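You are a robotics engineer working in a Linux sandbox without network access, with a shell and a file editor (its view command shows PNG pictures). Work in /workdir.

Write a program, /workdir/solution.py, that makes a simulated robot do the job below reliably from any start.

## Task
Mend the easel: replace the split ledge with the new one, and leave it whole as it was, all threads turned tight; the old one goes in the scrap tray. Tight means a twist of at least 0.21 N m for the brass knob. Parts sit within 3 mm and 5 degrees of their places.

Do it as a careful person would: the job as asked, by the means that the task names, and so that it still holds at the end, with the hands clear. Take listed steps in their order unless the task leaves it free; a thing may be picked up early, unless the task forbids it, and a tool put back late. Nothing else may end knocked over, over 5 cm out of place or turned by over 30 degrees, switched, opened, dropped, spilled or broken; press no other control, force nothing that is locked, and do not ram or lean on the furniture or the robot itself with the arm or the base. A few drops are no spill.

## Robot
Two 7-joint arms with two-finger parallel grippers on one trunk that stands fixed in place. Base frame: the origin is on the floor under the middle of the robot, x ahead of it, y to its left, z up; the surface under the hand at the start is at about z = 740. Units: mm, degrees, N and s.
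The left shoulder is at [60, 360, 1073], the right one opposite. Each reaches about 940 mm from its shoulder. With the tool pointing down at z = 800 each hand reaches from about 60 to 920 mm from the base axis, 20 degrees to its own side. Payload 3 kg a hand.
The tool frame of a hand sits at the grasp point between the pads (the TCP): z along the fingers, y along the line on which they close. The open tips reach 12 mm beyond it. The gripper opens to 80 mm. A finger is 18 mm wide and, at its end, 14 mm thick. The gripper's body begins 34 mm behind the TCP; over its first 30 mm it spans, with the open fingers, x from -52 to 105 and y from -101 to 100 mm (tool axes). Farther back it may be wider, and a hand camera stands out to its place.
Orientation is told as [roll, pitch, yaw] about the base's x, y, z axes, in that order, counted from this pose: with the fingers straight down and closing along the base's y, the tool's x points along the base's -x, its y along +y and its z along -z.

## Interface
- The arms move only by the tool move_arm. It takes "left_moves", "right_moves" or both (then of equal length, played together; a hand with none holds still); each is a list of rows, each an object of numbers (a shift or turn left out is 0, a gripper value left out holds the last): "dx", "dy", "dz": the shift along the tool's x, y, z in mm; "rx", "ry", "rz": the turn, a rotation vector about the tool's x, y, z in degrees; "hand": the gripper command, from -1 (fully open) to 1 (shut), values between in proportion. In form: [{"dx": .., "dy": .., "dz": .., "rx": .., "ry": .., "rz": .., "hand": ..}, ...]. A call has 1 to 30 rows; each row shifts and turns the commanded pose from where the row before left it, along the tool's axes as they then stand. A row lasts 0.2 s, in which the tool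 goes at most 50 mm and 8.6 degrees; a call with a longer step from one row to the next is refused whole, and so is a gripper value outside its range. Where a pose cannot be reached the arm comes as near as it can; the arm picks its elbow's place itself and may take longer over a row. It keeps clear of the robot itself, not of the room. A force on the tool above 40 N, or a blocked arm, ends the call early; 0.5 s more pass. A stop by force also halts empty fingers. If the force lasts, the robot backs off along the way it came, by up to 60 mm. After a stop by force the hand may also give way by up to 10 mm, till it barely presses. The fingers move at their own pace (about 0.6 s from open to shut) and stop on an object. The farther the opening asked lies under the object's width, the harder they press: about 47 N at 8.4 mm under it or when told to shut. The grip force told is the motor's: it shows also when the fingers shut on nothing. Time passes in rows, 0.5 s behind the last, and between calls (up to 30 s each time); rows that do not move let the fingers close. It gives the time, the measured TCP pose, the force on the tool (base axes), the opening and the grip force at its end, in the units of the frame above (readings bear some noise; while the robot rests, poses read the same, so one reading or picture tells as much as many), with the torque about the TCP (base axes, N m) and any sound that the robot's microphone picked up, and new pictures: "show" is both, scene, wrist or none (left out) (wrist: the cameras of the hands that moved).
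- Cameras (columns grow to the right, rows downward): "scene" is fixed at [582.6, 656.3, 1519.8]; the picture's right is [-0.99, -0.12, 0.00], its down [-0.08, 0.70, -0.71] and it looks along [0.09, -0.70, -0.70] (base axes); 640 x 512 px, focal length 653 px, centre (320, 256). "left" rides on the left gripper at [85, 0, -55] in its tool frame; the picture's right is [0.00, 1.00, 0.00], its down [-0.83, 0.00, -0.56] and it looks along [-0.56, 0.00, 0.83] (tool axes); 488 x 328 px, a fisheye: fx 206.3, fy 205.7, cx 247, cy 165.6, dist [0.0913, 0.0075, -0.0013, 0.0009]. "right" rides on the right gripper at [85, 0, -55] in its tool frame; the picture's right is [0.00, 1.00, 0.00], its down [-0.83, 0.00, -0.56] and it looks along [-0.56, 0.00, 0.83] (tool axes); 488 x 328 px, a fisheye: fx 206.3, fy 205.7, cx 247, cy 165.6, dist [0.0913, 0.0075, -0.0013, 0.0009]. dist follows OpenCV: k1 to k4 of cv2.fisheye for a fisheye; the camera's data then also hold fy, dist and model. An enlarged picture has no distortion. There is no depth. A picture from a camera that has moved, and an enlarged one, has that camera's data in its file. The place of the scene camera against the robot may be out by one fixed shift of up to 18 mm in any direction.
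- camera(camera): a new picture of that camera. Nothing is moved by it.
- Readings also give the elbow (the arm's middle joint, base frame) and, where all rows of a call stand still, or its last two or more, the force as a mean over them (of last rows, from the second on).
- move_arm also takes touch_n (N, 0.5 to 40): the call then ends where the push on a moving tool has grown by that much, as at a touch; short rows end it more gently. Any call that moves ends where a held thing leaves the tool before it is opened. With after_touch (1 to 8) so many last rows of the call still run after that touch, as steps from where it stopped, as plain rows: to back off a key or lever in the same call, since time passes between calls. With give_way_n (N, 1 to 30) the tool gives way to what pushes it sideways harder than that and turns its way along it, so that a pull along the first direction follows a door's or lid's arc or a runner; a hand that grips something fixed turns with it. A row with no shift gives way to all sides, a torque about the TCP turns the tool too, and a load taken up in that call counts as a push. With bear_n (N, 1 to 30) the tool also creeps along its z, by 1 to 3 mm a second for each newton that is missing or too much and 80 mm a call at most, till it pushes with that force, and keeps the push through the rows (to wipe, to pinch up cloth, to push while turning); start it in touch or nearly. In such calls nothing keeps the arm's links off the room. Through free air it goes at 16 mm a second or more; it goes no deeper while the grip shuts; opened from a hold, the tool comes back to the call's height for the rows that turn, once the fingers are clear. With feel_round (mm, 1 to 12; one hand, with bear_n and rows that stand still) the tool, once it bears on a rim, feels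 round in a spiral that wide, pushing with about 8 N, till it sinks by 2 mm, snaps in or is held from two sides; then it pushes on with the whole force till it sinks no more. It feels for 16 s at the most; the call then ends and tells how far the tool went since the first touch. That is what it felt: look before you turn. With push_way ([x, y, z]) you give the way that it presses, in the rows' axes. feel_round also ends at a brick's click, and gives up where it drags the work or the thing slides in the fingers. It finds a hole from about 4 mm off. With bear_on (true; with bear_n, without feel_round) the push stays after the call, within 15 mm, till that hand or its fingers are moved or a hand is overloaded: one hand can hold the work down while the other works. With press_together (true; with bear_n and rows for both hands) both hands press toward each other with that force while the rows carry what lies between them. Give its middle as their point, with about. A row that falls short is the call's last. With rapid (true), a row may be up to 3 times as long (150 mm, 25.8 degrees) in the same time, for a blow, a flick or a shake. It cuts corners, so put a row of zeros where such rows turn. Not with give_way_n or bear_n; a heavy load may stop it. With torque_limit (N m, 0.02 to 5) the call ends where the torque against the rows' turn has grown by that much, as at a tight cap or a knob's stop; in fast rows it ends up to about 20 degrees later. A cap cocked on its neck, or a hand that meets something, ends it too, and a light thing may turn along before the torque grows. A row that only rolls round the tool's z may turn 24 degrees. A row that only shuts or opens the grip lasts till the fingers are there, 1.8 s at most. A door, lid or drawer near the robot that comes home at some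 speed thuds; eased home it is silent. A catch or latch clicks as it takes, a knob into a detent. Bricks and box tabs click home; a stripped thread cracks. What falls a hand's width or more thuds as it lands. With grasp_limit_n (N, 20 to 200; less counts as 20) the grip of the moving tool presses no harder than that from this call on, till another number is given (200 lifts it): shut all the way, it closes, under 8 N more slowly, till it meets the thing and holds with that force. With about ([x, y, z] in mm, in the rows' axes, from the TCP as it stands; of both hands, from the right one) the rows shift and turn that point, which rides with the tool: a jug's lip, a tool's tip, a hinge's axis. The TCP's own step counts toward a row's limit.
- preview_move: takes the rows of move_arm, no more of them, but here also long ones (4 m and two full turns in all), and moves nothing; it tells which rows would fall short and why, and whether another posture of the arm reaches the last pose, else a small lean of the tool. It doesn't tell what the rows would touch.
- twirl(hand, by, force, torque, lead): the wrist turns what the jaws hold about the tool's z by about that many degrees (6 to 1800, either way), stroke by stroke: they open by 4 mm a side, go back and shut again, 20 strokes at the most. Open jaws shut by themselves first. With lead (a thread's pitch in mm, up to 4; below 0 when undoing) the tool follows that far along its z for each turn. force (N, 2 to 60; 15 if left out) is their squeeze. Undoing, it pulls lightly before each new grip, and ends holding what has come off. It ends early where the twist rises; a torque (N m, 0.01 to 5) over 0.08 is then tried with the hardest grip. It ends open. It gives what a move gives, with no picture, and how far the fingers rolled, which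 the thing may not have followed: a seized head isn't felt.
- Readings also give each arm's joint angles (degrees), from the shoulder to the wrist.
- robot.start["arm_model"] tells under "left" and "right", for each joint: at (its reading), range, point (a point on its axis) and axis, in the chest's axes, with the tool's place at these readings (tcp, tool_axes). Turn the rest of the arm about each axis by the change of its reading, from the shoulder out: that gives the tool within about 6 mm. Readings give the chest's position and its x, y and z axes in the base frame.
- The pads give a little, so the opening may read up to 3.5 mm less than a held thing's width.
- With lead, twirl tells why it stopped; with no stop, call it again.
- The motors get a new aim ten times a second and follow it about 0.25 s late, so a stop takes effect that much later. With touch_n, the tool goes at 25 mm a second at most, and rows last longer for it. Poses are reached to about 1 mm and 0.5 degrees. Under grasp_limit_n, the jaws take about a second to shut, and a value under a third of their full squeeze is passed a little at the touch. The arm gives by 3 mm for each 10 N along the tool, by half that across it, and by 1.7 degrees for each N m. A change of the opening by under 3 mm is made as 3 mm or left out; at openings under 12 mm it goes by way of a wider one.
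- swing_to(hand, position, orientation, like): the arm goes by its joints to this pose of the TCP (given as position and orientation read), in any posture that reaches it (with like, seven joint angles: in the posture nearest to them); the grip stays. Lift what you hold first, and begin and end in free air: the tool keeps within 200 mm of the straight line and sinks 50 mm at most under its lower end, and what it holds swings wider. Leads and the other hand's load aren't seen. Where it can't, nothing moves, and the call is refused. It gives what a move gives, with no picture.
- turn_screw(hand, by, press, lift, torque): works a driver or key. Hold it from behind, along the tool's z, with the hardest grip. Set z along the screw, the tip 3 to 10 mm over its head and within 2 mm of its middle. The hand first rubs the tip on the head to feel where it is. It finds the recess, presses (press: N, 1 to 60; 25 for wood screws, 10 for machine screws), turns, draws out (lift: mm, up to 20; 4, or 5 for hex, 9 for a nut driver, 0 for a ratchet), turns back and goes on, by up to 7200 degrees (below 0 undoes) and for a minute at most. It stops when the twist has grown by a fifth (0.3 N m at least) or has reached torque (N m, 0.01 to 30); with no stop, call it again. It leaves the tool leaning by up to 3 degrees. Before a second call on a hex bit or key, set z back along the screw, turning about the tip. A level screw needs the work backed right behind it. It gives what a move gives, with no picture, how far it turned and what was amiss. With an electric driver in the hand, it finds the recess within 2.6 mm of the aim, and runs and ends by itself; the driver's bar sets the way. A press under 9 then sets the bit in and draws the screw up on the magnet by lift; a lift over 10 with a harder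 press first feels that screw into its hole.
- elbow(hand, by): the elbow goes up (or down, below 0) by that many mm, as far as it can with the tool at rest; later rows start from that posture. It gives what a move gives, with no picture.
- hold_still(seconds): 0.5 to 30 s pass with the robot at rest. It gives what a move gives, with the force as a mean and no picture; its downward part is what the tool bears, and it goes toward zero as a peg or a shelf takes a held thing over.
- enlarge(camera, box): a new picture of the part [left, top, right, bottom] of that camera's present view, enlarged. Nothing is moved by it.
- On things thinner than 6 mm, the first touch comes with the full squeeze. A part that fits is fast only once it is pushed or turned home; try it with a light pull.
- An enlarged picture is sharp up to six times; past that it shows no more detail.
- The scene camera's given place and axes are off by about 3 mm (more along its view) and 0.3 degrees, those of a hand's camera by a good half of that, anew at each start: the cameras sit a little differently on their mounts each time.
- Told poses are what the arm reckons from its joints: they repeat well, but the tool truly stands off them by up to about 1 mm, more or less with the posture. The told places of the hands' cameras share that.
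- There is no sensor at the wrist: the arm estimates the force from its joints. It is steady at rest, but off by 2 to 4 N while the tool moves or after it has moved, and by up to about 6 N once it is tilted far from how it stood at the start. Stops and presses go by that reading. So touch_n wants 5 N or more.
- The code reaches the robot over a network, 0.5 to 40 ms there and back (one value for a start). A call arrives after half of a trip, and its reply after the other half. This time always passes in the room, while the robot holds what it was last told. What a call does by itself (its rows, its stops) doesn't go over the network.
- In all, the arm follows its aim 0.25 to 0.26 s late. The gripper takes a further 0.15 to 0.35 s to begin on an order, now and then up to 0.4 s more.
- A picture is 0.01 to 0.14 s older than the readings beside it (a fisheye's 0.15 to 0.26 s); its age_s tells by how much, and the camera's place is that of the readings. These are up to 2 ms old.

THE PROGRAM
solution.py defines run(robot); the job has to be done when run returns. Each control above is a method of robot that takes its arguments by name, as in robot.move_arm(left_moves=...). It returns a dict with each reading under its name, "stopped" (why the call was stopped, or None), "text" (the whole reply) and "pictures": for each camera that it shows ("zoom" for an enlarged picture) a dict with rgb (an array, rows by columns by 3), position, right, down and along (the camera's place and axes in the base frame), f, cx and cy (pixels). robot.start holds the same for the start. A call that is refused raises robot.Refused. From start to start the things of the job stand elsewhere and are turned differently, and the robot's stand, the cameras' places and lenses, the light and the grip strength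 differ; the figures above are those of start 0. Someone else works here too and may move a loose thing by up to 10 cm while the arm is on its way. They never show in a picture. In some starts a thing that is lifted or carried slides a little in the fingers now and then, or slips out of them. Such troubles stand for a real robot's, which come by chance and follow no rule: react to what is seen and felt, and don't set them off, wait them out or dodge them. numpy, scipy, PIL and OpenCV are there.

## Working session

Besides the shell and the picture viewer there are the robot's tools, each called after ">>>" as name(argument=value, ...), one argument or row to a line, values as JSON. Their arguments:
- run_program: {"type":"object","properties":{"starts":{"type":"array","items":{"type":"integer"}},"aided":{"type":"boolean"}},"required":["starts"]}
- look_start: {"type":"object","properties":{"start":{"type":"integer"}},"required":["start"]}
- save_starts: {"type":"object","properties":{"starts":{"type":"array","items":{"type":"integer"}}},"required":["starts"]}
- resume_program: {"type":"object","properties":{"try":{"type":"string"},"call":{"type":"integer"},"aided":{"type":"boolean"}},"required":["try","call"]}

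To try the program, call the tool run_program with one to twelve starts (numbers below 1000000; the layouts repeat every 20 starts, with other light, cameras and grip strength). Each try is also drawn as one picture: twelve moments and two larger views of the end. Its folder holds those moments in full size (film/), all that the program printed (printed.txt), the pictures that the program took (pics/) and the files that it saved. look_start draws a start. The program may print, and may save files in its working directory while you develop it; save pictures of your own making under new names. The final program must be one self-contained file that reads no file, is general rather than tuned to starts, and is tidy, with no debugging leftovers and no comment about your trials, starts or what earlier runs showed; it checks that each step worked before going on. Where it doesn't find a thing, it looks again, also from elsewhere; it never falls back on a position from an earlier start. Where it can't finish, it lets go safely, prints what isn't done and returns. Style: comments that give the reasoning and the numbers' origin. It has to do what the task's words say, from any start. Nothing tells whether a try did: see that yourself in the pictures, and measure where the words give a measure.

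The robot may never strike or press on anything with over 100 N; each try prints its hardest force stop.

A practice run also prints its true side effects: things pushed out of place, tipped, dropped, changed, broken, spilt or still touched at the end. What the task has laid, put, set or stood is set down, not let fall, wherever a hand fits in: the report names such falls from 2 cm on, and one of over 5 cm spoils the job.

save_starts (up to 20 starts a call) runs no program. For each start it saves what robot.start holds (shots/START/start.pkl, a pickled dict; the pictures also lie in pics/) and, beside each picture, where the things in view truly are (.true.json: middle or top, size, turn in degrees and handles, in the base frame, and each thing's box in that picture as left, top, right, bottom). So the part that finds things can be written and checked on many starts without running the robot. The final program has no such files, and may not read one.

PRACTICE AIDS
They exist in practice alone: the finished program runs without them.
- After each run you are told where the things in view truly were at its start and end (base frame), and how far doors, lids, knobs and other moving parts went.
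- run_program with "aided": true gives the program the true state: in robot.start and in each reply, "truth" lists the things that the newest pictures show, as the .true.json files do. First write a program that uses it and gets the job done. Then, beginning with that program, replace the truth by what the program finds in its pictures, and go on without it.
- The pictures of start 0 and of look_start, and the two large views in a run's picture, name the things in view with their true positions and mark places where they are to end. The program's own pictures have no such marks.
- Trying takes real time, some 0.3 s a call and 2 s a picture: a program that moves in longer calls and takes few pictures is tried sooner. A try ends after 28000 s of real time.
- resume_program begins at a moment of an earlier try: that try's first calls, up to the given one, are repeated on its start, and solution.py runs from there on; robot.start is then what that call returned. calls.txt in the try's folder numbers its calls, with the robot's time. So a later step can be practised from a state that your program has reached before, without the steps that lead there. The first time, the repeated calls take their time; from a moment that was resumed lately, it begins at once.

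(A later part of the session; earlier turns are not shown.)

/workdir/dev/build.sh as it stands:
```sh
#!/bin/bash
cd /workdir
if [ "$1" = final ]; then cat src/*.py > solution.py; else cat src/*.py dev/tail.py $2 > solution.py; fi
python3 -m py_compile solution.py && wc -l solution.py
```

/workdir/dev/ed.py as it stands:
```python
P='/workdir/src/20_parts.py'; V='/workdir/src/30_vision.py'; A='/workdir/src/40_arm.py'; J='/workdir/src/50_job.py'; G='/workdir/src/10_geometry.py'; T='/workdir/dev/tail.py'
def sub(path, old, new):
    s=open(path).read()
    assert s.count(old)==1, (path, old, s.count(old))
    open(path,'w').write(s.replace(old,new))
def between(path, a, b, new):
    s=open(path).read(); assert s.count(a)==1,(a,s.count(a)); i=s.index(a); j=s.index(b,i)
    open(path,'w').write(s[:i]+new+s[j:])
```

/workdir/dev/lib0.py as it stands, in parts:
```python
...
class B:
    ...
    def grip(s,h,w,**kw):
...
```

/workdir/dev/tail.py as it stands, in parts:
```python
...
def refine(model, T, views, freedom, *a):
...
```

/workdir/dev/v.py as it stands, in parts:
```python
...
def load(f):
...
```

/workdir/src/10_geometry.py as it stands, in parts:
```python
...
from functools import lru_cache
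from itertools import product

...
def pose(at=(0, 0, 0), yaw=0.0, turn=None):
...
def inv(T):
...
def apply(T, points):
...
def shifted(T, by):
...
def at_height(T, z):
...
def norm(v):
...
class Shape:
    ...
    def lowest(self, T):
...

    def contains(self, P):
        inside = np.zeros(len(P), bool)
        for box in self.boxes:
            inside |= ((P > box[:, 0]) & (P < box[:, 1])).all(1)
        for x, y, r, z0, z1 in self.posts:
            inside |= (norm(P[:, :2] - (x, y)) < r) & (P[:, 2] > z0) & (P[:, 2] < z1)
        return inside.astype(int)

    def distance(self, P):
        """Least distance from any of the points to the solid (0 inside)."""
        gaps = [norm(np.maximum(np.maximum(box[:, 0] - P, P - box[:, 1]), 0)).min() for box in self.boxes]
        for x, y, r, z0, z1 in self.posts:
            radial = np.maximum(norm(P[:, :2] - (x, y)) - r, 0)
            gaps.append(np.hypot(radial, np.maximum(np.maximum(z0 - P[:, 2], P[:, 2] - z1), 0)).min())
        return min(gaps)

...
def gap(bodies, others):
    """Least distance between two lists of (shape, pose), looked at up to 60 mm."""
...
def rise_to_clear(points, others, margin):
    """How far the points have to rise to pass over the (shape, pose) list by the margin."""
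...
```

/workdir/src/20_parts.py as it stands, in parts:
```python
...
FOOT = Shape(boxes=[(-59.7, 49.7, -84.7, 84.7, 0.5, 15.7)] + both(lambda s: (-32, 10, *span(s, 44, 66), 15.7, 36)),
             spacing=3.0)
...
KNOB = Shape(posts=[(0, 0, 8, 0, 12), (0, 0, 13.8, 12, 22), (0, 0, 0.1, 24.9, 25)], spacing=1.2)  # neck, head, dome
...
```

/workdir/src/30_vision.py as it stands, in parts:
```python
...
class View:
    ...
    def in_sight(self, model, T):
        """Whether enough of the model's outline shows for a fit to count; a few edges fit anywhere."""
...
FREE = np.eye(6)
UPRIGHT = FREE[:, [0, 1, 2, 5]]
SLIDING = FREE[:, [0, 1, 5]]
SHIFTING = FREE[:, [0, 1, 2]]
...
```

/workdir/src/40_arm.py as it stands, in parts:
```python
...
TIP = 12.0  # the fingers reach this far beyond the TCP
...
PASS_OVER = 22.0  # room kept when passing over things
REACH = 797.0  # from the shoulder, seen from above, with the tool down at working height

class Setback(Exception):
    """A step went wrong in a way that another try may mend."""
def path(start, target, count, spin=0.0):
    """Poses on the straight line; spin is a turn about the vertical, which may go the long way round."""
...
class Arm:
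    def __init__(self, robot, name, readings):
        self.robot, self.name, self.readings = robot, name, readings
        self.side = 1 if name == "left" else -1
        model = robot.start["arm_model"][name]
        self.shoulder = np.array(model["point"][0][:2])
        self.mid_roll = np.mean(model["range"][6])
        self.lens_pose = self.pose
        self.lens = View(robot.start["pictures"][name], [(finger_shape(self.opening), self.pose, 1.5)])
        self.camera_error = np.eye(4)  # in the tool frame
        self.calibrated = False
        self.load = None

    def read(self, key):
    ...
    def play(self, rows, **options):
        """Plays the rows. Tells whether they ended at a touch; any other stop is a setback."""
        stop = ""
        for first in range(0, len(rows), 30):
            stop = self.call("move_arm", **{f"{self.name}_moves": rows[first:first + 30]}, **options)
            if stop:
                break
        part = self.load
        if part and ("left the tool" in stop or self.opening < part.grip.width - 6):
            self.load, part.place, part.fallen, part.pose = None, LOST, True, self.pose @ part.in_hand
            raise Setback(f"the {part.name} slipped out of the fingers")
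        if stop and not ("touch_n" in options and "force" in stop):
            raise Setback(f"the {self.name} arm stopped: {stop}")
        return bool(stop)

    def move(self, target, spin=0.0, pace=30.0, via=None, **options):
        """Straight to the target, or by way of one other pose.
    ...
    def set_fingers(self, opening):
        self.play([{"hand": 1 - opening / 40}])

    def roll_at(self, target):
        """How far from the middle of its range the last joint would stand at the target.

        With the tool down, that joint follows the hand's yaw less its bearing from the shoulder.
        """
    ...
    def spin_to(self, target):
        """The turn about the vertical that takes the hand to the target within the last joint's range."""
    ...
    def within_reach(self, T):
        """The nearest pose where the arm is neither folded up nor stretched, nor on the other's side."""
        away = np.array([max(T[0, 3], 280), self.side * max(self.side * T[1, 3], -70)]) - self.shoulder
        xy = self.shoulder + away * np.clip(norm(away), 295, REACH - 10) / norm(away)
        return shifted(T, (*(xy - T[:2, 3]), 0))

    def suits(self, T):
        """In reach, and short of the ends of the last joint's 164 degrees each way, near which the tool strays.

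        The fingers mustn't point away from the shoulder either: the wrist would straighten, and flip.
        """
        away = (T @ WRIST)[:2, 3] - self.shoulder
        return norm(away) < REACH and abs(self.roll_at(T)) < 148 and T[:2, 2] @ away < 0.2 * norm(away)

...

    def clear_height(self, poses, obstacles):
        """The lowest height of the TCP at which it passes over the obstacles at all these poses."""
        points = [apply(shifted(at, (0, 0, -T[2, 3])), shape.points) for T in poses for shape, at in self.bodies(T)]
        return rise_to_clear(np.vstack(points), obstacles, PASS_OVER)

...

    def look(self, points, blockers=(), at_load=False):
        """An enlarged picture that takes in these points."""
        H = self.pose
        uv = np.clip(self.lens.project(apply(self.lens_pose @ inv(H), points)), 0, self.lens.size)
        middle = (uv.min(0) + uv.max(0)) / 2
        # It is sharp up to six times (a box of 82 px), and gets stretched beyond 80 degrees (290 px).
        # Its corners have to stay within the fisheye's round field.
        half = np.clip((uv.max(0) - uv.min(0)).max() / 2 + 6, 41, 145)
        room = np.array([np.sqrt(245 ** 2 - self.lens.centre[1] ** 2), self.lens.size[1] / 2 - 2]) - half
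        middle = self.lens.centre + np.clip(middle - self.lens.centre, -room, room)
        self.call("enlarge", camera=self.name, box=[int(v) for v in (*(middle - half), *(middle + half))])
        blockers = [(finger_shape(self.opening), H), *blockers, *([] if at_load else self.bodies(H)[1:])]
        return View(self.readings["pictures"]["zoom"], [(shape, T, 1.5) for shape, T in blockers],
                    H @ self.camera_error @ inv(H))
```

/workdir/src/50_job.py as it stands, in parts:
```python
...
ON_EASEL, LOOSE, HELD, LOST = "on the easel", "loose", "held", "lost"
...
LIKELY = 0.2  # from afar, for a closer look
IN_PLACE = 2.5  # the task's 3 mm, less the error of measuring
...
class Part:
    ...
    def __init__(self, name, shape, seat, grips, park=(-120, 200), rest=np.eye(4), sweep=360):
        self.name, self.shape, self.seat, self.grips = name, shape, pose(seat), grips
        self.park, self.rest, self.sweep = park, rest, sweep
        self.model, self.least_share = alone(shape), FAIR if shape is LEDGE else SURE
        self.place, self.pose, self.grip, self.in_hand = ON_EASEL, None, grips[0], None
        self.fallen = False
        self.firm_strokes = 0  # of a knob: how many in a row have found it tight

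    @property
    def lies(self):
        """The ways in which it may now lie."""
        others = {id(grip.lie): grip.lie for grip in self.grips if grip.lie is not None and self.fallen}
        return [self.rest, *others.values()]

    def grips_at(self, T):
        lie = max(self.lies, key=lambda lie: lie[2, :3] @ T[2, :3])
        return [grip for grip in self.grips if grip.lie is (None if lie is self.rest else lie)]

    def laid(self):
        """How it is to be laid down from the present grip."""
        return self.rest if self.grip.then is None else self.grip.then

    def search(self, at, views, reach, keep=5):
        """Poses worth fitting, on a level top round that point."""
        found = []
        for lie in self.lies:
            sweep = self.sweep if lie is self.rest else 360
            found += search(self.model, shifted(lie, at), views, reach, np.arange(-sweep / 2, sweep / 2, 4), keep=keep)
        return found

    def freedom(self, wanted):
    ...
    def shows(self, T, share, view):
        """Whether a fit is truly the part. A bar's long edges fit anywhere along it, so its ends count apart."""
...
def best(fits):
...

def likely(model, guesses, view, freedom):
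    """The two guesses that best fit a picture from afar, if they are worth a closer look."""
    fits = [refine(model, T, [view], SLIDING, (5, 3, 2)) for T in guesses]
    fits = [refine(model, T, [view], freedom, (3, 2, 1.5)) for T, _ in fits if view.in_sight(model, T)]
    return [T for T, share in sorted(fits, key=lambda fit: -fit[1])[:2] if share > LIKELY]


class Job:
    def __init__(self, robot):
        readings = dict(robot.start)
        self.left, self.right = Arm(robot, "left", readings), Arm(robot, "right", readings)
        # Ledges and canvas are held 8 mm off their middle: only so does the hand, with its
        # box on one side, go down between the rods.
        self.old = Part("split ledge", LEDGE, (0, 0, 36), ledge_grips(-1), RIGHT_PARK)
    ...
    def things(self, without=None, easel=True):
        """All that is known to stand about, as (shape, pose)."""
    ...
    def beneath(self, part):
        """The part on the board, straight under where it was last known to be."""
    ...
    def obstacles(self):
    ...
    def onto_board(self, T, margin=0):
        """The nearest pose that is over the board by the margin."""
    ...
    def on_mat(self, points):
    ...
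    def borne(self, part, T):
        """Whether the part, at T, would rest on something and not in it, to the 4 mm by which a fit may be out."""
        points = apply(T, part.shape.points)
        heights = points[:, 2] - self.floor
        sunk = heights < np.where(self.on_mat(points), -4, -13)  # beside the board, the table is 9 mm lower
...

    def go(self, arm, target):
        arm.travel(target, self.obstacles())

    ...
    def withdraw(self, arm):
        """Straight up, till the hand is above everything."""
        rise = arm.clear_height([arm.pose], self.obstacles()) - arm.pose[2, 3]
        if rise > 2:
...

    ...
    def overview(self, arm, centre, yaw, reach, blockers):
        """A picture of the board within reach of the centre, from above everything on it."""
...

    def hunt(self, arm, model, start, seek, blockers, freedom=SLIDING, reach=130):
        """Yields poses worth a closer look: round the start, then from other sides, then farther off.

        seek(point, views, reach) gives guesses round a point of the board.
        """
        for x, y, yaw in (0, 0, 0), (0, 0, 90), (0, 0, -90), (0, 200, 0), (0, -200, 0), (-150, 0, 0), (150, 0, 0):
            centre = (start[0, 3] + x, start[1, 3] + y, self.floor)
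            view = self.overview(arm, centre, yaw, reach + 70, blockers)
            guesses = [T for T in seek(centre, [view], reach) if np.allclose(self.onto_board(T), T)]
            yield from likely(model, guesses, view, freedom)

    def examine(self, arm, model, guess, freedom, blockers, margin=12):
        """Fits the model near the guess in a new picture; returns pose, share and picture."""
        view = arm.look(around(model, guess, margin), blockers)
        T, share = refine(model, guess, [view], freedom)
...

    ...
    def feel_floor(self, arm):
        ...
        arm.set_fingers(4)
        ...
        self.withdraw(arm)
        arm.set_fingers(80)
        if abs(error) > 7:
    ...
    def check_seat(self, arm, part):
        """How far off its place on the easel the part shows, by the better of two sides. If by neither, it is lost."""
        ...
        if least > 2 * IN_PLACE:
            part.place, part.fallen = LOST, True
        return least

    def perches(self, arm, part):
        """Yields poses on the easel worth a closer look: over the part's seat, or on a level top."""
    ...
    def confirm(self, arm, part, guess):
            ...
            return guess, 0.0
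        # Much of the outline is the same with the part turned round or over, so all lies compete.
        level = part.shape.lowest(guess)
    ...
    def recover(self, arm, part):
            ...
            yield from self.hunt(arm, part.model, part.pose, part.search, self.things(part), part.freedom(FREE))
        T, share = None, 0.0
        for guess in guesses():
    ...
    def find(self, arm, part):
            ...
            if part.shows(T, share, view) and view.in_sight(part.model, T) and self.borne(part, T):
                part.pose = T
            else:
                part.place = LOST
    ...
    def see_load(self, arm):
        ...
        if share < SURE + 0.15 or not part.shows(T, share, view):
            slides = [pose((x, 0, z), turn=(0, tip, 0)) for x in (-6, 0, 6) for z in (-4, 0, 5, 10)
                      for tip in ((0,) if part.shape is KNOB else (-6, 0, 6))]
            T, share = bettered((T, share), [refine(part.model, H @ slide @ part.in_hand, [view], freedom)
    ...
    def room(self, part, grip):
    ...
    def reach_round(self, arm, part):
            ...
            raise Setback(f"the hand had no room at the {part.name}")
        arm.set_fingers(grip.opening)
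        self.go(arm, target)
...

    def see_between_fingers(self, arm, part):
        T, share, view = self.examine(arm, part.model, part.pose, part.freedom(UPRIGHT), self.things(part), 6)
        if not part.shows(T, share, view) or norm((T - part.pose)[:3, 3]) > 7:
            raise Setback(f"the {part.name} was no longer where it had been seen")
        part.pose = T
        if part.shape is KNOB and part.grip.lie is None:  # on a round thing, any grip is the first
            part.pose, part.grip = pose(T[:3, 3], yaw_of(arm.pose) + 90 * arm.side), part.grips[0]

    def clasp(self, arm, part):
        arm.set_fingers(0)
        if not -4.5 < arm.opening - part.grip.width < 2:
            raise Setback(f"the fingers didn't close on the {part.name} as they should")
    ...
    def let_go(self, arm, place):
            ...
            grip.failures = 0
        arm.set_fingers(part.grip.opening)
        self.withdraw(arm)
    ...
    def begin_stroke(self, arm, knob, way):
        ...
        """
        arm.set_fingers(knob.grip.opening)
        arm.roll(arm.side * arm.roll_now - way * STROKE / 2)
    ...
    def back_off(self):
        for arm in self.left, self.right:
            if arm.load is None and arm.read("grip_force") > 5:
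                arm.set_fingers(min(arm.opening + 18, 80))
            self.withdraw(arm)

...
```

View /workdir/dev/m.png

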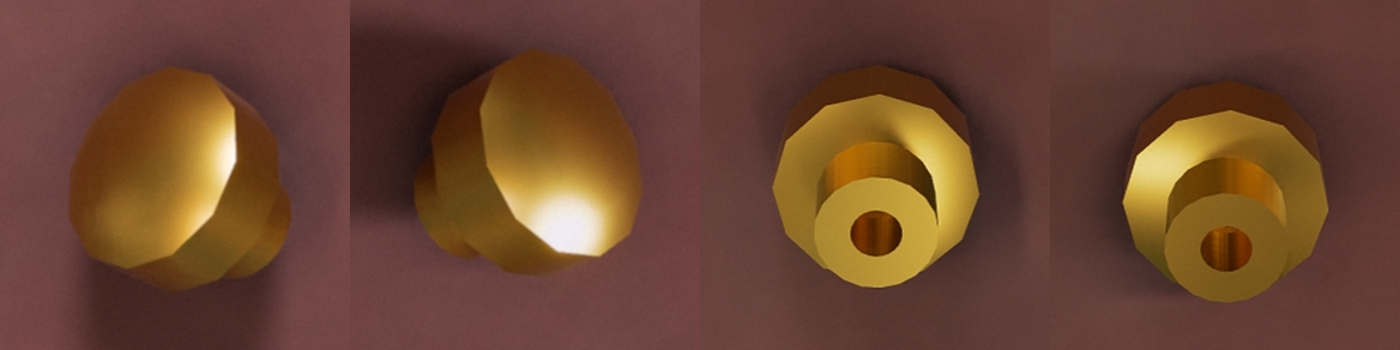

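```bash
cd /workdir; cp -r src src_034; cd dev; cat > e18.py <<'E'
from ed import *
# --- geometry: depth in a solid
between(G, "    def contains(self, P):", "    def distance(self, P):", '''    def contains(self, P, depth=0.0):
        """1 for the points that lie deeper than that in a box or post, else 0."""
        inside = np.zeros(len(P), bool)
        for box in self.boxes:
            inside |= ((P > box[:, 0] + depth) & (P < box[:, 1] - depth)).all(1)
        for x, y, r, z0, z1 in self.posts:
            inside |= (norm(P[:, :2] - (x, y)) < r - depth) & (P[:, 2] > z0 + depth) & (P[:, 2] < z1 - depth)
        return inside.astype(int)

''')
# --- arm
sub(A, "        self.load = None\n", "        self.load, self.opened_to = None, self.opening\n")
sub(A, '''        self.play([{"hand": 1 - opening / 40}])
''', '''        self.play([{"hand": 1 - opening / 40}])

    def open(self, opening):
        self.opened_to = opening
        self.set_fingers(opening)
''')
sub(A, "        return norm(away) < REACH and abs", "        return FOLDED < norm(away) < REACH and abs")
sub(A, "np.clip(norm(away), 295, REACH - 10)", "np.clip(norm(away), FOLDED + 5, REACH - 10)")
sub(A, "REACH = 797.0  # from", "FOLDED, REACH = 290.0, 797.0  # nearest to and farthest from")
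between(A, "    def clear_height(self, poses", "    def look(self", '''    def clear_height(self, T, obstacles):
        """The lowest height of the TCP at which it passes over the obstacles at that place."""
        bodies = self.bodies(T)
        if self.load:  # it has to keep 8 mm clear even if it slides down to the fingers' tips
            sag = max(self.load.depth + 8 - PASS_OVER, 0)
            bodies.append((self.load.shape, shifted(T @ self.load.in_hand, (0, 0, -sag))))
        points = np.vstack([apply(at, shape.points) for shape, at in bodies])
        return T[2, 3] + rise_to_clear(points, obstacles, PASS_OVER)

    def travel(self, target, obstacles):
        """Up, across, and down to the target, or to as near above it as leaves room."""
        start, spin = self.pose, self.spin_to(target)
        count = int(max(norm((target - start)[:2, 3]) / 20, abs(spin) / 10)) + 1
        poses = path(start, target, count, spin)
        needs = np.array([self.clear_height(T, obstacles) for T in poses])
        end, cuts = max(target[2, 3], needs[-1]), {0, count}
        high = np.flatnonzero(needs > needs.min() + 30)
        if self.load and len(high):  # it might fall, so it goes high only for the stretch that needs it
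            cuts |= {max(high[0] - 1, 0), min(high[-1] + 1, count)}
        for a, b in pairwise(sorted(cuts)):
            level = max(needs[a:b + 1].max(), min(start[2, 3], end))
            if self.pose[2, 3] < level - 2 or a > 0:
                self.move(at_height(poses[a], level))
            if not self.load:
                level = max(level, end)
            self.move(at_height(poses[b], level), spin * (b - a) / count)
        if abs(level - end) > 2:
            self.move(at_height(target, end))

''')
sub(G, "from itertools import product", "from itertools import pairwise, product")
sub(J, "arm.clear_height([arm.pose], self.obstacles())", "arm.clear_height(arm.pose, self.obstacles())")
# --- opening
s = open(J).read()
s = s.replace("arm.set_fingers(80)", "arm.open(80)").replace("arm.set_fingers(grip.opening)", "arm.open(grip.opening)")
s = s.replace("arm.set_fingers(part.grip.opening)", "arm.open(part.grip.opening)").replace("arm.set_fingers(knob.grip.opening)", "arm.open(knob.grip.opening)")
open(J, 'w').write(s)
sub(J, '''            if arm.load is None and arm.read("grip_force") > 5:
                arm.set_fingers(min(arm.opening + 18, 80))
''', '''            if arm.load is None:  # the fingers may have been closing on something
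                arm.open(arm.opened_to)
''')
# --- part
sub(J, '''        self.fallen = False
''', '''        self.fallen, self.misses = False, 0
''')
sub(J, '''    def grips_at(self, T):''', '''    @property
    def depth(self):
        """How far it reaches in between the fingers that hold it."""
        return TIP - apply(self.in_hand, self.shape.points)[:, 2].min()

    def lose(self):
        self.place, self.fallen = LOST, True

    def grips_at(self, T):''')
sub(A, '''            self.load, part.place, part.fallen, part.pose = None, LOST, True, self.pose @ part.in_hand
''', '''            self.load, part.pose = None, self.pose @ part.in_hand
            part.lose()
''')
sub(J, '''            part.place, part.fallen = LOST, True
        return least''', '''            part.lose()
        return least''')
sub(J, '''        """Poses worth fitting, on a level top round that point."""
        found = []
        for lie in self.lies:
            sweep = self.sweep if lie is self.rest else 360
            found += search(self.model, shifted(lie, at), views, reach, np.arange(-sweep / 2, sweep / 2, 4), keep=keep)
        return found
''', '''        """Poses worth fitting, on a level top round that point. No fall leaves a bar standing on end."""
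        found = []
        for lie in self.lies:
            if self.shape is KNOB or abs(lie[2, 1]) < 0.5:
                half = self.sweep / 2 if lie is self.rest else 180
                found += search(self.model, shifted(lie, at), views, reach, np.arange(-half, half, 4), keep=keep)
        return found
''')
between(J, "def likely(model, guesses", "class Job:", '''def ranked(fits):
    return sorted(fits, key=lambda fit: -fit[1])


def likely(model, guesses, view, freedom):
    """Up to three guesses, at different places, that fit a picture from afar well enough for a closer look."""
    fits = [refine(model, T, [view], SLIDING, (5, 3, 2)) for T in guesses]
    found = []
    for T, share in ranked(refine(model, T, [view], freedom, (3, 2, 1.5)) for T, _ in fits if view.in_sight(model, T)):
        if share > LIKELY and all(norm((T - other)[:2, 3]) > 25 for other in found):
            found.append(T)
    return found[:3]


''')
between(J, "        points = apply(T, part.shape.points)\n        heights", "    def go(self", '''        points, others = apply(T, part.shape.points), self.things(part)
        heights = points[:, 2] - self.floor
        sunk = heights < np.where(self.on_mat(points), -4, -13)  # beside the board, the table is 9 mm lower
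        if sunk.any() or any(shape.contains(apply(inv(at), points), 4).any() for shape, at in others):
            return False
        return min(heights.min(), gap([(part.shape, T)], others)) < 4

''')
between(J, "    def hunt(self, arm", "    def examine(self", '''    def hunt(self, arm, model, start, seek, blockers, freedom=SLIDING, reach=130):
        """Yields poses worth a closer look: round the start, then from other sides, then all over the board.

        seek(point, views, reach) gives guesses round a point of the board.
        """
        here = at_height(start, self.floor)[:3, 3]
        grid = apply(self.home, [(x, y, 0) for x in (-180, 80) for y in (-360, -120, 120, 360)])
        stations = [(here, yaw) for yaw in (0, 90, -90)] + [(grid[k], 0) for k in np.argsort(norm(grid - here))]
        for centre, yaw in stations:
            view = self.overview(arm, centre, yaw, reach + 70, blockers)
            guesses = [T for T in seek(centre, [view], reach) if np.allclose(self.onto_board(T), T)]
            yield from likely(model, guesses, view, freedom)

''')
between(J, "        # Much of the outline is the same", "        T, share = None, 0.0", '''
        def judged(T):
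            T, _ = refine(part.model, T, views, part.freedom(FREE))
            if self.borne(part, T) and all(view.in_sight(part.model, T) and part.shows(T, 1, view) for view in views):
                return T, min(refine(part.model, T, [view], SHIFTING, (0.9,))[1] for view in views)
            return T, 0.0
        # Much of the outline is the same with the part turned round or over, so all lies compete.
        level = part.shape.lowest(guess)
        guesses = [guess] + part.search((*middle[:2], level if level > self.floor + 12 else self.floor), views, 24, 3)
        fits = ranked(refine(part.model, T, views, part.freedom(FREE), (5, 3, 2, 1.3, 0.9)) for T in guesses)
        return best(judged(T) for T in [guess] + [T for T, _ in fits if self.borne(part, T)][:3])

    def recover(self, arm, part):
        """Hunts for a lost part, first where it may have fallen. A middling fit only counts if no better turns up."""
        over_easel = part.fallen and gap([(part.shape, self.beneath(part))], [(FOOT, self.easel)]) < 30
        if over_easel and self.check_seat(arm, part) < 2 * IN_PLACE:
            return

        def seek(at, views, reach):
            return [T for T in part.search(at, views, reach, keep=8) if self.borne(part, T)]

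        def guesses():
            if part.fallen:
                yield from self.perches(arm, part) if over_easel else [self.beneath(part)]
            yield from self.hunt(arm, part.model, part.pose, seek, self.things(part), part.freedom(FREE))
''')
sub(J, '''for x in (-6, 0, 6) for z in (-4, 0, 5, 10)
                      for tip in ((0,) if part.shape is KNOB else (-6, 0, 6))]''', '''for x in (-6, 0, 6) for z in np.arange(-5, part.depth + 1, 5)
                      for tip in ((0,) if part.shape is KNOB else (-6, 0, 6))]''')
between(J, "    def see_between_fingers(self", "        part.pose = T\n        if part.shape is KNOB and", '''    def see_between_fingers(self, arm, part):
        # The height of a seated part is known better than it can be seen, unless a thread sets it.
        freedom = part.freedom(SLIDING if part.place == ON_EASEL else UPRIGHT)
        T, share, view = self.examine(arm, part.model, part.pose, freedom, self.things(part), 6)
        if not part.shows(T, share, view) or norm((T - part.pose)[:3, 3]) > 7:
            part.misses += 1
            if part.misses > 1:
                part.lose()
            raise Setback(f"the {part.name} was no longer where it had been seen")
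        part.misses = 0
''')
E
python3 e18.py; cd ..; awk 'length>120{print FILENAME": "FNR": "length}' src/*.py; grep -n "set_fingers" src/50_job.py; python3 --version; dev/build.sh dev
```

```text
src/40_arm.py: 9: 128
406:        arm.set_fingers(4)
651:        arm.set_fingers(0)
784:            arm.set_fingers(LIGHT_GRIP)  # which slips harmlessly at the thread's end
921:                arm.set_fingers(LIGHT_GRIP)
Python 3.13.15
1761 solution.py
```

```bash
cd /workdir/dev; cat > e19.py <<'E'
from ed import *
sub(G, "from itertools import pairwise, product", "from itertools import product")
sub(A, "end, cuts = max(target[2, 3], needs[-1]), {0, count}", "end, cuts = max(target[2, 3], needs[-1]), [0, count]")
sub(A, "cuts |= {max(high[0] - 1, 0), min(high[-1] + 1, count)}", "cuts = sorted({0, max(high[0] - 1, 0), min(high[-1] + 1, count), count})")
sub(A, "pairwise(sorted(cuts))", "zip(cuts, cuts[1:])")
sub(A, "FOLDED, REACH = 290.0, 797.0  # nearest to and farthest from the shoulder, seen from above, with the tool down at working height",
 "FOLDED, REACH = 290.0, 797.0  # from the shoulder, seen from above, with the tool down at working height")
sub(J, '''        # The height of a seated part is known better than it can be seen, unless a thread sets it.
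        freedom = part.freedom(SLIDING if part.place == ON_EASEL else UPRIGHT)
        T, share, view = self.examine(arm, part.model, part.pose, freedom, self.things(part), 6)
''', '''        T, share, view = self.examine(arm, part.model, part.pose, UPRIGHT, self.things(part), 6)
''')
sub(J, '''        part.misses = 0
        part.pose = T
''', '''        # The height of a seat is known better than it can be seen, unless a thread sets it.
        seated = part.place == ON_EASEL and part.shape is not KNOB
        part.pose, part.misses = at_height(T, part.pose[2, 3]) if seated else T, 0
''')
E
python3 e19.py; cd ..; awk 'length>120{print FILENAME": "FNR": "length}' src/*.py; cat dev/x_rand.py; cat dev/v.py | head -30; dev/build.sh dev
```

```text
# test harness: opens the fingers at a random moment of some carries
_R = dict(rng=None, left={}, phase='off', job=None, P=0.5)
_LEN = {'left knob': 620, 'right knob': 680, 'crown bar': 480, 'canvas holder': 640, 'canvas': 480, 'split ledge': 700, 'new ledge': 600}
_play0 = Arm.play
def _play(self, rows, **o):
    part = self.load
    if part and 'about' not in o:
        key = part.name, _R['phase']
        if key not in _R['left']:
            _R['left'][key] = _R['rng'].uniform(0, _LEN[part.name]) if _R['rng'].random() < _R['P'] else 1e9
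        for k, row in enumerate(rows[:26]):
            _R['left'][key] -= norm([row.get(a, 0) for a in ('dx', 'dy', 'dz')])
            if _R['left'][key] < 0:
                _R['left'][key] = 1e9
                cut = [dict(r) for r in rows[:k + 4]]; cut[k]['hand'] = 1 - (self.opening + 4) / 40
                self.call('move_arm', **{f'{self.name}_moves': cut}, **o)
                self.call('move_arm', **{f'{self.name}_moves': [{'hand': 1}]})
                print('DROP', *key, (inv(_R['job'].easel) @ self.pose)[:3, 3].round(), '#', _S['n']); _L('DROP', *key)
                _play0(self, [{}])
                raise Setback('caught it again')
    return _play0(self, rows, **o)
Arm.play = _play
_seen = {}
_call1 = Arm.call
def _call2(self, control, **kw):
    stop = _call1(self, control, **kw)
    if control == 'enlarge':
        t = self.readings.get('truth') or []
        t = t.get('things', t) if isinstance(t, dict) else t
        for name in {o['name'] for o in t}: _seen[name] = [o for o in t if o['name'] == name]
    return stop
Arm.call = _call2
_recover1 = Job.recover
def _recover(self, arm, part):
    _seen.clear()
    try: _recover1(self, arm, part)
    finally:
        name = {'canvas': 'little canvas', 'left knob': 'brass knob', 'right knob': 'brass knob'}.get(part.name, part.name)
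        c = [(apply(inv(self.easel), o['centre']).round().astype(int).tolist(), o['tilt']) for o in _seen.get(name, [])]
        m = apply(inv(self.easel) @ part.pose, part.shape.middle)
        if part.place == LOST or not any(norm(m - a) < 5 and abs(t - tilt_of(part.pose)) < 8 for a, t in c): print('   TRUTH', c)
Job.recover = _recover
def _do(self):
    _R['job'] = self
    self.persist(self.survey)
    gone = set()
    steps = [(self.take_off, p, []) for p in (*self.knobs, self.crown, self.holder, self.canvas)] + [(self.scrap, self.old, [])]
    steps += [(self.put_on, self.new, []), (self.put_on, self.canvas, [self.new]), (self.put_on, self.holder, [self.new, self.canvas]), (self.put_on, self.crown, [])]
    steps += [(self.screw_on, k, [self.crown]) for k in self.knobs]
    for i, (step, part, needs) in enumerate(steps):
        _R['phase'] = 'off' if i < 6 else 'on'
        if gone & {part, *needs}: continue
        try: self.persist(step, part)
        except (Setback, GiveUp) as e:
            print('FAILED', part.name, e, '#', _S['n']); self.stand_down(); gone.add(part)
            if part.place == ON_EASEL or gap([(part.shape, self.beneath(part))], [(FOOT, self.easel)]) < 5: break
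    self.rest(self.working)
Job.do = _do
_run1 = run
def run(robot):
    _R['rng'] = np.random.default_rng(int(abs(robot.start['left_position'][0] * 10)) + int(robot.start['pictures']['left']['rgb'].sum()) % 1000)
    _run1(robot)
import json,glob,sys,os
from PIL import Image
for f in sorted(glob.glob('/workdir/src/[0-3]*.py')): exec(compile(open(f).read(),f,'exec'))
np.set_printoptions(precision=2,suppress=True,linewidth=170)
def load(f):
    if not os.path.exists(f): f='/workdir/runs/'+f
    p={k:np.array(v) if isinstance(v,list) else v for k,v in json.load(open(f.replace('.png','.json'))).items()}
    p['rgb']=np.array(Image.open(f).convert('RGB')); return p
def draw(view,items,k=2,crop=None):
    im=cv2.resize(view.rgb,None,fx=k,fy=k,interpolation=cv2.INTER_CUBIC)
    allp=[]
    for (model,T),col in zip(items,[(0,255,0),(0,255,255),(255,0,255),(255,255,0)]*4):
        P,D=view.outline(model,T)
        for u,v in view.project(P)*k: cv2.circle(im,(int((u-.5)*8),int((v-.5)*8)),6,col,-1,cv2.LINE_AA,3); allp.append((u,v))
    if crop and allp:
        a=np.maximum(np.min(allp,0)-crop,0).astype(int);b=(np.max(allp,0)+crop).astype(int); im=im[a[1]:b[1],a[0]:b[0]]
    return im
def sheet(ims,cols=3,f='/workdir/dev/m.png'):
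    rows=[ims[i:i+cols] for i in range(0,len(ims),cols)]
    W=max(sum(i.shape[1] for i in r) for r in rows);H=sum(max(i.shape[0] for i in r) for r in rows)
    o=np.zeros((H,W,3),np.uint8);y=0
    for r in rows:
        x=0
        for i in r: o[y:y+i.shape[0],x:x+i.shape[1]]=i;x+=i.shape[1]
        y+=max(i.shape[0] for i in r)
    Image.fromarray(o).save(f); print(o.shape)
def show(T): return f"{T[:3,3]} {turn_of(T)}"
def truth(k):
    d={}
    for c in ['scene','left','right']:
1760 solution.py
```

>>> run_program(
  starts=[114,117],
)

```text
start 114: the program ran to its end; ended at 1932 s after 1071 calls; force stops 0; side effects: none; picture: runs/035_start114/film.png
truly, at the start (base frame, mm): new ledge middle [646.0, 102.0, 759.0], turned 74.0 degrees; little canvas middle [502.0, 35.0, 844.0], turned -90.0 degrees; canvas holder middle [511.0, 35.0, 892.0], turned -90.0 degrees; crown bar middle [522.0, 35.0, 927.0], turned -90.0 degrees; brass knob middle [522.0, 90.0, 945.0], turned -90.0 degrees; brass knob middle [522.0, -20.0, 945.0], turned -90.0 degrees; split ledge middle [511.0, 35.0, 796.0], turned -90.0 degrees; easel scrap top [417.0, -200.0, 753.0], turned -90.0 degrees
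truly, at the end (base frame, mm): new ledge middle [524.0, 32.0, 796.0], turned -90.0 degrees; little canvas middle [516.0, 32.0, 844.0], turned -90.0 degrees; canvas holder middle [524.0, 33.0, 892.0], turned -91.0 degrees; crown bar middle [534.0, 31.0, 927.0], turned -91.0 degrees; brass knob middle [536.0, 87.0, 945.0], turned 137.0 degrees; brass knob middle [534.0, -23.0, 945.0], turned -59.0 degrees; split ledge middle [423.0, -200.0, 764.0], turned -91.0 degrees; easel scrap top [418.0, -200.0, 753.0], turned -90.0 degrees; scrap tray middle [418.0, -200.0, 763.0], turned -90.0 degrees; easel foot middle [530.0, 32.0, 845.0], turned -91.0 degrees; shirt tray middle [772.0, 555.0, 785.0], turned -90.0 degrees; yellow shirt middle [774.0, 559.0, 776.0], its own corners (two of the hem, then the upper outer ends) [[668.0, 544.0, 746.0], [757.0, 519.0, 746.0], [843.0, 498.0, 752.0], [703.0, 615.0, 745.0]], the middle of its top edge [875.0, 610.0, 752.0], 21% lying open; repair job board middle [478.0, 35.0, 744.0], turned -90.0 degrees; leaflet middle [840.0, -46.0, 873.0], turned -97.0 degrees
rec new ledge 1 0.55 loo [124, 67, 10] [0.2, 0.1, 1.0] #36
Trying again: the right knob slipped out of the fingers.
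rec right knob 1 0.91 loo [-76, 381, 13] [0.0, 0.0, 1.0] #242
Trying again: the canvas holder stopped +7 mm from the height of its seat.
Trying again: the canvas holder slipped out of the fingers.
rec canvas holder 7 0.7 loo [-190, 0, 6] [-0.1, 0.0, 1.0] #514
Trying again: the canvas holder stopped +4 mm from the height of its seat.
twist -0.12(24) 0.10(24) 0.40(8) 0.25(8)
twist
Trying again: the right knob slipped out of the fingers.
rec right knob 2 0.73 loo [-99, 257, 14] [0.0, 1.0, 0.0] #810
twist
Trying again: the right knob slipped out of the fingers.
rec right knob 2 0.71 loo [-42, 475, 3] [0.0, 0.9, 0.5] #851
rec right knob 1 0.93 loo [-32, 387, 12] [0.0, -0.0, 1.0] #891
twist 0.04(24) 0.21(24) 0.32(8)
The easel is mended, and the split ledge lies in the scrap tray.
real 2583 cpu 405 calls 1071 offs [0.2, 0.4, inf, 1.4, 0.9]

start 117: the program ran to its end; ended at 1374 s after 916 calls; force stops 0; side effects: none; picture: runs/035_start117/film.png
truly, at the start (base frame, mm): new ledge middle [612.0, 240.0, 760.0], turned 62.0 degrees; little canvas middle [602.0, 35.0, 844.0], turned -90.0 degrees; canvas holder middle [611.0, 35.0, 892.0], turned -90.0 degrees; crown bar middle [622.0, 35.0, 927.0], turned -90.0 degrees; brass knob middle [622.0, 90.0, 945.0], turned -90.0 degrees; brass knob middle [622.0, -20.0, 945.0], turned -90.0 degrees; split ledge middle [611.0, 35.0, 796.0], turned -90.0 degrees; easel scrap top [517.0, -200.0, 753.0], turned -90.0 degrees; scrap tray middle [517.0, -200.0, 763.0], turned -90.0 degrees; easel foot middle [617.0, 35.0, 845.0], turned -90.0 degrees; leaflet middle [916.0, -1.0, 873.0], turned -75.0 degrees; repair job board middle [577.0, 35.0, 744.0], turned -90.0 degrees
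truly, at the end (base frame, mm): new ledge middle [605.0, 41.0, 796.0], turned -93.0 degrees; little canvas middle [597.0, 42.0, 844.0], turned -93.0 degrees; canvas holder middle [605.0, 41.0, 892.0], turned -94.0 degrees; crown bar middle [615.0, 39.0, 927.0], turned -94.0 degrees; brass knob middle [619.0, 94.0, 945.0], turned 125.0 degrees; brass knob middle [612.0, -15.0, 945.0], turned 136.0 degrees; split ledge middle [521.0, -199.0, 764.0], turned -90.0 degrees; easel scrap top [517.0, -199.0, 753.0], turned -90.0 degrees; scrap tray middle [517.0, -199.0, 763.0], turned -90.0 degrees; easel foot middle [611.0, 40.0, 845.0], turned -94.0 degrees; shirt tray middle [872.0, 555.0, 785.0], turned -90.0 degrees; yellow shirt middle [874.0, 559.0, 776.0], its own corners (two of the hem, then the upper outer ends) [[768.0, 544.0, 746.0], [857.0, 519.0, 746.0], [943.0, 498.0, 752.0], [803.0, 615.0, 745.0]], the middle of its top edge [975.0, 610.0, 752.0], 21% lying open; repair job board middle [577.0, 37.0, 744.0], turned -90.0 degrees; leaflet middle [916.0, -1.0, 873.0], turned -75.0 degrees
rec new ledge 1 0.64 loo [-9, 205, 11] [-0.0, 0.0, 1.0] #33
Trying again: the new ledge slipped out of the fingers.
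rec new ledge 1 0.61 loo [-8, 205, 11] [-0.0, 0.0, 1.0] #356
twist -0.04(24) 0.03(24) 0.14(24) 0.28(8) 0.31(8)
twist -0.04(24) 0.18(24) 0.25(8)
Trying again: the right knob was no longer where it had been seen.
twist 0.31(8)
The easel is mended, and the split ledge lies in the scrap tray.
real 1819 cpu 81 calls 916 offs [0.4, 0.9, 1.2, 0.1]
```

```bash
cd /workdir/dev; c() { python3 l.py $1 $2 $3 | sed 's#/_play/_call2##; s#/_call2##' | grep -v " ends " | cut -c1-${4:-150}; }; grep -n "^!!" -B1 ../runs/035_start11[47]/log.txt | grep "#" | cut -c1-60; c 035_start114 446 484 135
```

```text
../runs/035_start114/log.txt-435-#235 393s l take_off/park/s
../runs/035_start114/log.txt-933-#466 790s l put_on/lower_on
../runs/035_start114/log.txt-938-#469 793s l put_on/lower_on
../runs/035_start114/log.txt-1456-#537 1101s l put_on/lower_
../runs/035_start114/log.txt-1847-#798 1471s l screw_on/star
../runs/035_start114/log.txt-2031-#839 1558s l screw_on/star
../runs/035_start117/log.txt-626-#350 574s l put_on/lower_on
#446 758s l reach_round/feel_to/move T [375.2 365.1 770.2] [-9.4 0. -90.1] F[-0.6 1.3 0.8] Tz 0.19 w65.6 g0.0 q7 -68 
     fit v447 HOLDER [383.56 364.39 751.25] [0.11 9.35 -0.11] share 0.97 moved [0.28 -0.63 -0.59] (3)
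#448 760s l pick/reach_round/move T [375.1 364.1 770.2] [-9.4 0. -90.1] F[-1.1 2.2 1.] Tz 0.09 w65.6 g0.1 q7 -68 
#449 761s l pick/clasp/set_fingers [375.3 364.1 770.2] [-9.1 0.2 -90.1] F[0. 1.3 0.2] Tz 0.07 w47.3 g35.2 q7 -67 
#450 763s l withdraw/rise/move [375.3 364.3 820.5] [-9.2 0.2 -90.1] F[-1. 1. -2.1] Tz -0.14 w47.3 g35.5 q7 -90 
#451 764s l go/travel/move [375. 364.5 822.8] [-9.1 0.2 -90.1] F[-0.5 1.5 -1.2] Tz -0.08 w47.3 g36.0 q7 -91 
#452 766s l go/travel/move [405.5 156.9 822.1] [-3.5 0.2 -88.3] F[0.3 1.6 -0.3] Tz -0.07 w47.3 g35.7 q7 -44 
#453 767s l go/travel/move [406.2 157. 934.7] [-3.9 -0.1 -88.2] F[-0.6 1.5 -2.3] Tz -0.21 w47.3 g36.2 q7 -76 
#454 769s l go/travel/move [425.5 25.3 933.9] [0.3 0.1 -86.9] F[0.2 1.7 -0.4] Tz 0.05 w47.3 g36.0 q7 -34 
#455 770s l go/travel/move [424.8 25.3 988.4] [-0.4 0.2 -86.8] F[-0.5 0.8 -1.7] Tz -0.15 w47.3 g36.0 q7 -53 
     fit v456 EASEL [525.13 30.85 749.5] [0. 0. 2.94] share 0.63 moved [0.2 0.08 0.] (3)
     fit v456 RODS [525.01 30.87 749.5] [0. 0. 3.] share 0.69 moved [-0.12 0.02 0.] (1)
== see_load left
     fit v457 HOLDER [436.85 26.92 971.52] [0.65 0.42 3.2] share 0.71 moved [1.2 0.68 0.55] (1)
 in hand [0.75 1.24 -0.2] [0. 0.47 0.]
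#458 775s l go/travel/move [460.5 27.9 980.4] [0. -0.1 -86.9] F[-0.5 1.3 -0.8] Tz -0.06 w47.0 g34.4 q7 -40 
#459 776s l go/travel/move [459.5 26.5 981.2] [0. -0.2 -86.9] F[-1. 2.1 -1.2] Tz -0.04 w47.0 g35.0 q7 -40 
#460 777s l go/travel/move [513.3 30.1 980.5] [-0.3 -0.3 -87.] F[-0.9 1.2 -0.9] Tz 0.04 w47.0 g34.4 q7 -36 
#461 779s l lower_onto_seat/feel_to/move T [512.7 28.7 965.1] [0.3 -0.6 -87.] F[-1.9 0.7 2.4] Tz 0.01 w47.0 g34.7 q7 -35 
#462 783s l lower_onto_seat/feel_to/move T [512.8 29.6 932.2] [-0.2 -0.8 -87.] F[-0.4 2.1 -0.3] Tz 0.02 w47.0 g34.8 q7 -32 
#463 785s l lower_onto_seat/feel_to/move T [512.9 29.5 913.4] [0.1 0. -87.] F[0.8 1.6 2.1] Tz 0.05 w47.0 g34.7 q7 -30 
#464 786s l lower_onto_seat/feel_to/move T [513.2 29.2 913.3] [-0.1 -0.4 -87.] F[-0.6 0.6 0.9] Tz 0.02 w47.0 g35.2 q7 -31 STOP row 4: t
#465 787s l lower_onto_seat/feel_to/move T [512.8 29. 913.3] [0. -0.7 -87.1] F[-0.2 0.9 0.3] Tz 0.02 w47.0 g35.3 q7 -31 STOP row 4: tou
#466 790s l draw_off/feel_to/move T [512.2 28.7 971.9] [0. -0.7 -87.1] F[-0.8 1.3 0.2] Tz -0.17 w47.0 g34.5 q7 -36 
!! put_on Setback('the canvas holder stopped +7 mm from the height of its seat')
#467 792s l withdraw/rise/move [512.3 29.1 980.8] [0. -0.7 -87.] F[-0.8 1.4 -0.8] Tz -0.22 w47.0 g34.9 q7 -37 
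#468 792s r back_off/open/set_fingers [563.7 -265.1 890.] [0. 0. 90.] F[0.8 -0.2 -0.8] Tz -0.07 w48.4 g0.0 q7 -76 el[200. -346.9 1368.1
== put_on canvas holder
#469 793s l go/travel/move [460.9 27.3 980.3] [0.2 -0.3 -87.] F[-0.2 2.2 -1.2] Tz -0.04 w37.3 g0.0 q7 -41 STOP row 3: the held thing le
!! put_on Setback('the canvas holder slipped out of the fingers')
#470 794s l back_off/open/set_fingers [460.9 27.2 980.4] [0.2 -0.3 -87.] F[0. 1.6 -1.2] Tz -0.02 w66.3 g0.0 q7 -41 
#471 795s r back_off/open/set_fingers [563.7 -265.1 890.] [0. 0. 90.] F[0.2 -0.8 -2.1] Tz -0.11 w48.4 g0.0 q7 -76 el[200. -346.9 1368.1
== put_on canvas holder
== recover left canvas holder
== check_seat left canvas holder
#472 796s l go/travel/move [495.1 29.2 1014.6] [0.1 0.1 -87.1] F[-1.7 0.1 -1.7] Tz -0.1 w66.3 g0.1 q7 -42 
     fit v473 EASEL [525.03 30.76 749.5] [0. 0. 2.99] share 0.44 moved [0.02 -0.11 0.] (3)
     fit v473 HOLDER [526.04 30.72 889.5] [0. 0. 2.81] share 0.17 moved [1.01 -0.04 0.] (1)
#474 801s l go/travel/move [554.3 32.2 1014.3] [0.1 0.1 -87.1] F[-1.2 2.2 -0.7] Tz 0.06 w66.3 g0.1 q7 -39 
     fit v475 EASEL [525.85 31.13 749.5] [0. 0. 2.82] share 0.39 moved [0.82 0.38 0.] (3)
     fit v475 HOLDER [525.11 31.1 889.5] [0. 0. 1.9] share 0.09 moved [-0.74 -0.04 0.] (1)
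 off inf
#476 806s l go/travel/move [496.3 29.1 1014.8] [0.2 -0.3 -87.] F[0.3 1.1 -1.5] Tz 0.07 w66.3 g0.1 q7 -42 
     fit v477 EASEL [524.51 29.52 749.5] [0. 0. 2.94] share 0.62 moved [-1.34 -1.62 0.] (3)
     fit v477 HOLDER [494.37 -19.14 902.5] [0.93 90. -0.93] share 0.60 moved [-0.64 -0.65 0.] (88)
#478 835s l go/travel/move [499.3 -18.2 1034.5] [-0.4 0. -90.1] F[-0.4 1.2 -1.6] Tz 0.08 w66.3 g0.0 q7 -36 
#480 838s l go/travel/move [498.4 -19. 1034.9] [-0.2 0. 0.2] F[0.9 1.8 0.2] Tz -0.02 w66.3 g0.1 q7 48 
     fit v479 HOLDER [490.61 -8.24 925.64] [-4.28 -86.45 4.4] share 0.42 moved [0.27 0.68 2.17] (17)
     fit v479 HOLDER [490.66 -8.13 925.58] [-4.28 -86.68 4.44] share 0.40 moved [0.05 0.1 -0.06] (1)
     fit v479 HOLDER [490.73 -14.34 926.05] [-4.5 -86.45 4.5] share 0.39 moved [0.01 -0.01 -0.01] (1)
     fit v479 HOLDER [490.77 -19.11 926.54] [-4.57 -86.52 4.6] share 0.39 moved [-0.02 -0.29 0.04] (1)
 confirm canvas holder guess [-30.97 -46.52 154.24] [3.97 86.66 -1.22] -> [-29.79 -43.61 154.05] [5.35 88.76 -1.03] share 0.00 borne Tr
#482 860s l go/travel/move [515.5 41.8 1018.6] [0.1 0.2 -90.3] F[0.1 0.9 0.3] Tz -0.05 w66.3 g0.1 q7 -47 
#484 864s l go/travel/move [515.6 41.5 1017.4] [0. 0.1 0.3] F[-0.8 1.8 -0.2] Tz -0.04 w66.3 g0.0 q7 40 
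```

```bash
cd /workdir/dev; c() { python3 l.py $1 $2 $3 | sed 's#/_play/_call2##; s#/_call2##' | cut -c1-${4:-150}; }; for r in 035_start117 034_start107; do n=$(grep -B12 "^!! screw_on Setback('the right knob was no" ../runs/$r/log.txt | grep "^#" | tail -1 | sed -E 's/#([0-9]+).*/\1/'); echo $r $n; c $r $((n-5)) $((n+1)) 140; done;  c 035_start114 794 799; c 035_start114 835 840
```

```text
035_start117 880
#875 1323s l screw_on/tighten/step [617.9 -20.4 950.9] [0.2 0. -51.1] F[-5.6 -7.6 3.] Tz 0.31 w27.0 g37.5 q7 -17 
#876 1324s l screw_on/tighten/step [617.7 -19.9 951.6] [0.1 0.1 -55.7] F[-3.7 -6.2 4.6] Tz 0.18 w27.0 g36.7 q7 -21 
#877 1325s l screw_on/tighten [617.5 -19.7 951.6] [0.1 0.1 -56.] F[-2.5 -6.4 0.7] Tz 0.05 w27.0 g37.0 q7 -21 
 twist [0.36 0.14 0.17 0.3 0.31 0.12 0.37 0.24]
#878 1327s l begin_stroke/open/set_fingers [616.9 -20.2 951.] [0.5 -0.1 -55.7] F[-0.1 -2.4 1.] Tz -0.24 w46.0 g0.0 q7 -21 
#879 1329s l screw_on/begin_stroke/roll [620.2 -17.5 951.5] [0.3 -0.2 9.1] F[-1.7 -1.2 1.1] Tz -0.05 w46.0 g0.0 q7 40 
     fit v880 KNOB [612.1 -14.07 932.88] [0. 0. 85.5] share 0.92 moved [2.13 0.4 -2.04] (5)
 ends v880 KNOB 0.92
!! screw_on Setback('the right knob was no longer where it had been seen')
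#881 1330s l back_off/open/set_fingers [620.3 -17.5 951.6] [0.3 -0.2 9.] F[-1.7 -1.3 1.2] Tz -0.04 w46.0 g0.0 q7 40 
034_start107 782
#777 1626s l begin_stroke [513.8 -28. 957.5] [0.4 -0.5 -30.6] F[0.9 1.4 1.5] Tz -0.09 w45.8 g0.1 q7 37 
#778 1627s l set_fingers [514.7 -27.4 957.6] [0.4 -0.5 -30.5] F[4. 1.4 0.4] Tz -0.11 w27.3 g17.2 q7 37 
#779 1631s l roll [512.5 -30.2 958.6] [0. 0.6 149.6] F[-0.9 -6.4 1.8] Tz -0.13 w27.3 g16.0 q7 -132 
#780 1632s l set_fingers [512.1 -30.9 958.5] [-0.2 0.6 149.5] F[0.3 0.7 0.7] Tz -0.1 w46.3 g0.0 q7 -131 
#781 1636s l roll [513.9 -27.5 957.9] [0.3 -0.7 -34.3] F[0.5 0.2 1.7] Tz -0.02 w46.3 g0.0 q7 33 
     fit v782 KNOB [508.35 -31.39 938.55] [0. 0. 67.5] share 0.88 moved [-1.66 1.23 1.84] (5)
 ends v782 KNOB 0.86
!! screw_on Setback('the right knob was no longer where it had been seen')
#783 1638s l move [513.7 -28. 997.6] [0.3 -0.7 -34.3] F[-1. 1.5 0.5] Tz -0.07 w46.3 g0.1 q7 31 
== screw_on right knob
     fit v794 KNOB [453.82 413.54 749.28] [0. -0.2 0.13] share 0.90 moved [-0.03 0. 0.82] (3)
 ends v794 KNOB 0.85
#795 1466s l pick/reach_round/move T [453.6 413.8 767.7] [0.1 0. -89.8] F[-0.7 0.3 0.9] Tz 0.1 w45.8 g0.1 q7 -81 
#796 1468s l pick/clasp/set_fingers [453.6 413.8 767.6] [0.1 0. -89.8] F[-0.9 0.1 0.7] Tz 0.11 w26.9 g35.7 q7 -81 
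#797 1469s l withdraw/rise/move [453. 413.5 822.] [0.1 0. -89.8] F[-1.2 0.5 -1.8] Tz -0.1 w26.9 g35.5 q7 -90 
#798 1471s l go/travel/move [472.9 303.6 822.8] [0.1 0.3 -89.3] F[-0.6 1.7 0.4] Tz 0.03 w0.0 g26.7 q7 -71 STOP row 4: the held thing left the tool; th
!! screw_on Setback('the right knob slipped out of the fingers')
#799 1472s l back_off/open/set_fingers [472.6 303.5 822.8] [0.1 0.2 -89.3] F[-1.1 0.9 0.1] Tz 0.06 w46.2 g0.0 q7 -71 
#835 1549s l pick/reach_round/move T [477. 414.4 765.7] [0.2 -19.5 -179.5] F[-0.8 1.2 -0.3] Tz 0.03 w44.8 g0.0 q7 -161 
#836 1551s l pick/clasp/set_fingers [476.9 414.5 765.8] [0.2 -19.5 -179.5] F[-1. 1.1 -0.6] Tz 0.02 w26.9 g36.4 q7 -161 
#837 1552s l withdraw/rise/move [477.8 414.7 825.5] [0.2 -19.5 -179.5] F[-0.6 0.5 -1.2] Tz -0.06 w26.9 g36.4 q7 -167 
== park left
#838 1554s l go/travel/move [477.6 414.6 829.7] [0.2 -19.5 -179.5] F[0.2 1.1 -1.8] Tz -0.04 w26.9 g35.9 q7 -167 
#839 1558s l go/travel/move [474.9 414.5 830.] [0. 21.4 -67.1] F[-0.1 1.4 -0.3] Tz -0.01 w0.0 g0.1 q7 -35 STOP row 20: the held thing left the tool; t
!! park Setback('the right knob slipped out of the fingers')
!! screw_on Setback('the right knob slipped out of the fingers')
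#840 1559s l back_off/open/set_fingers [474.8 414.5 830.2] [0. 21.4 -67.1] F[0. 1.3 -0.1] Tz -0.11 w45.4 g0.0 q7 -35 
```

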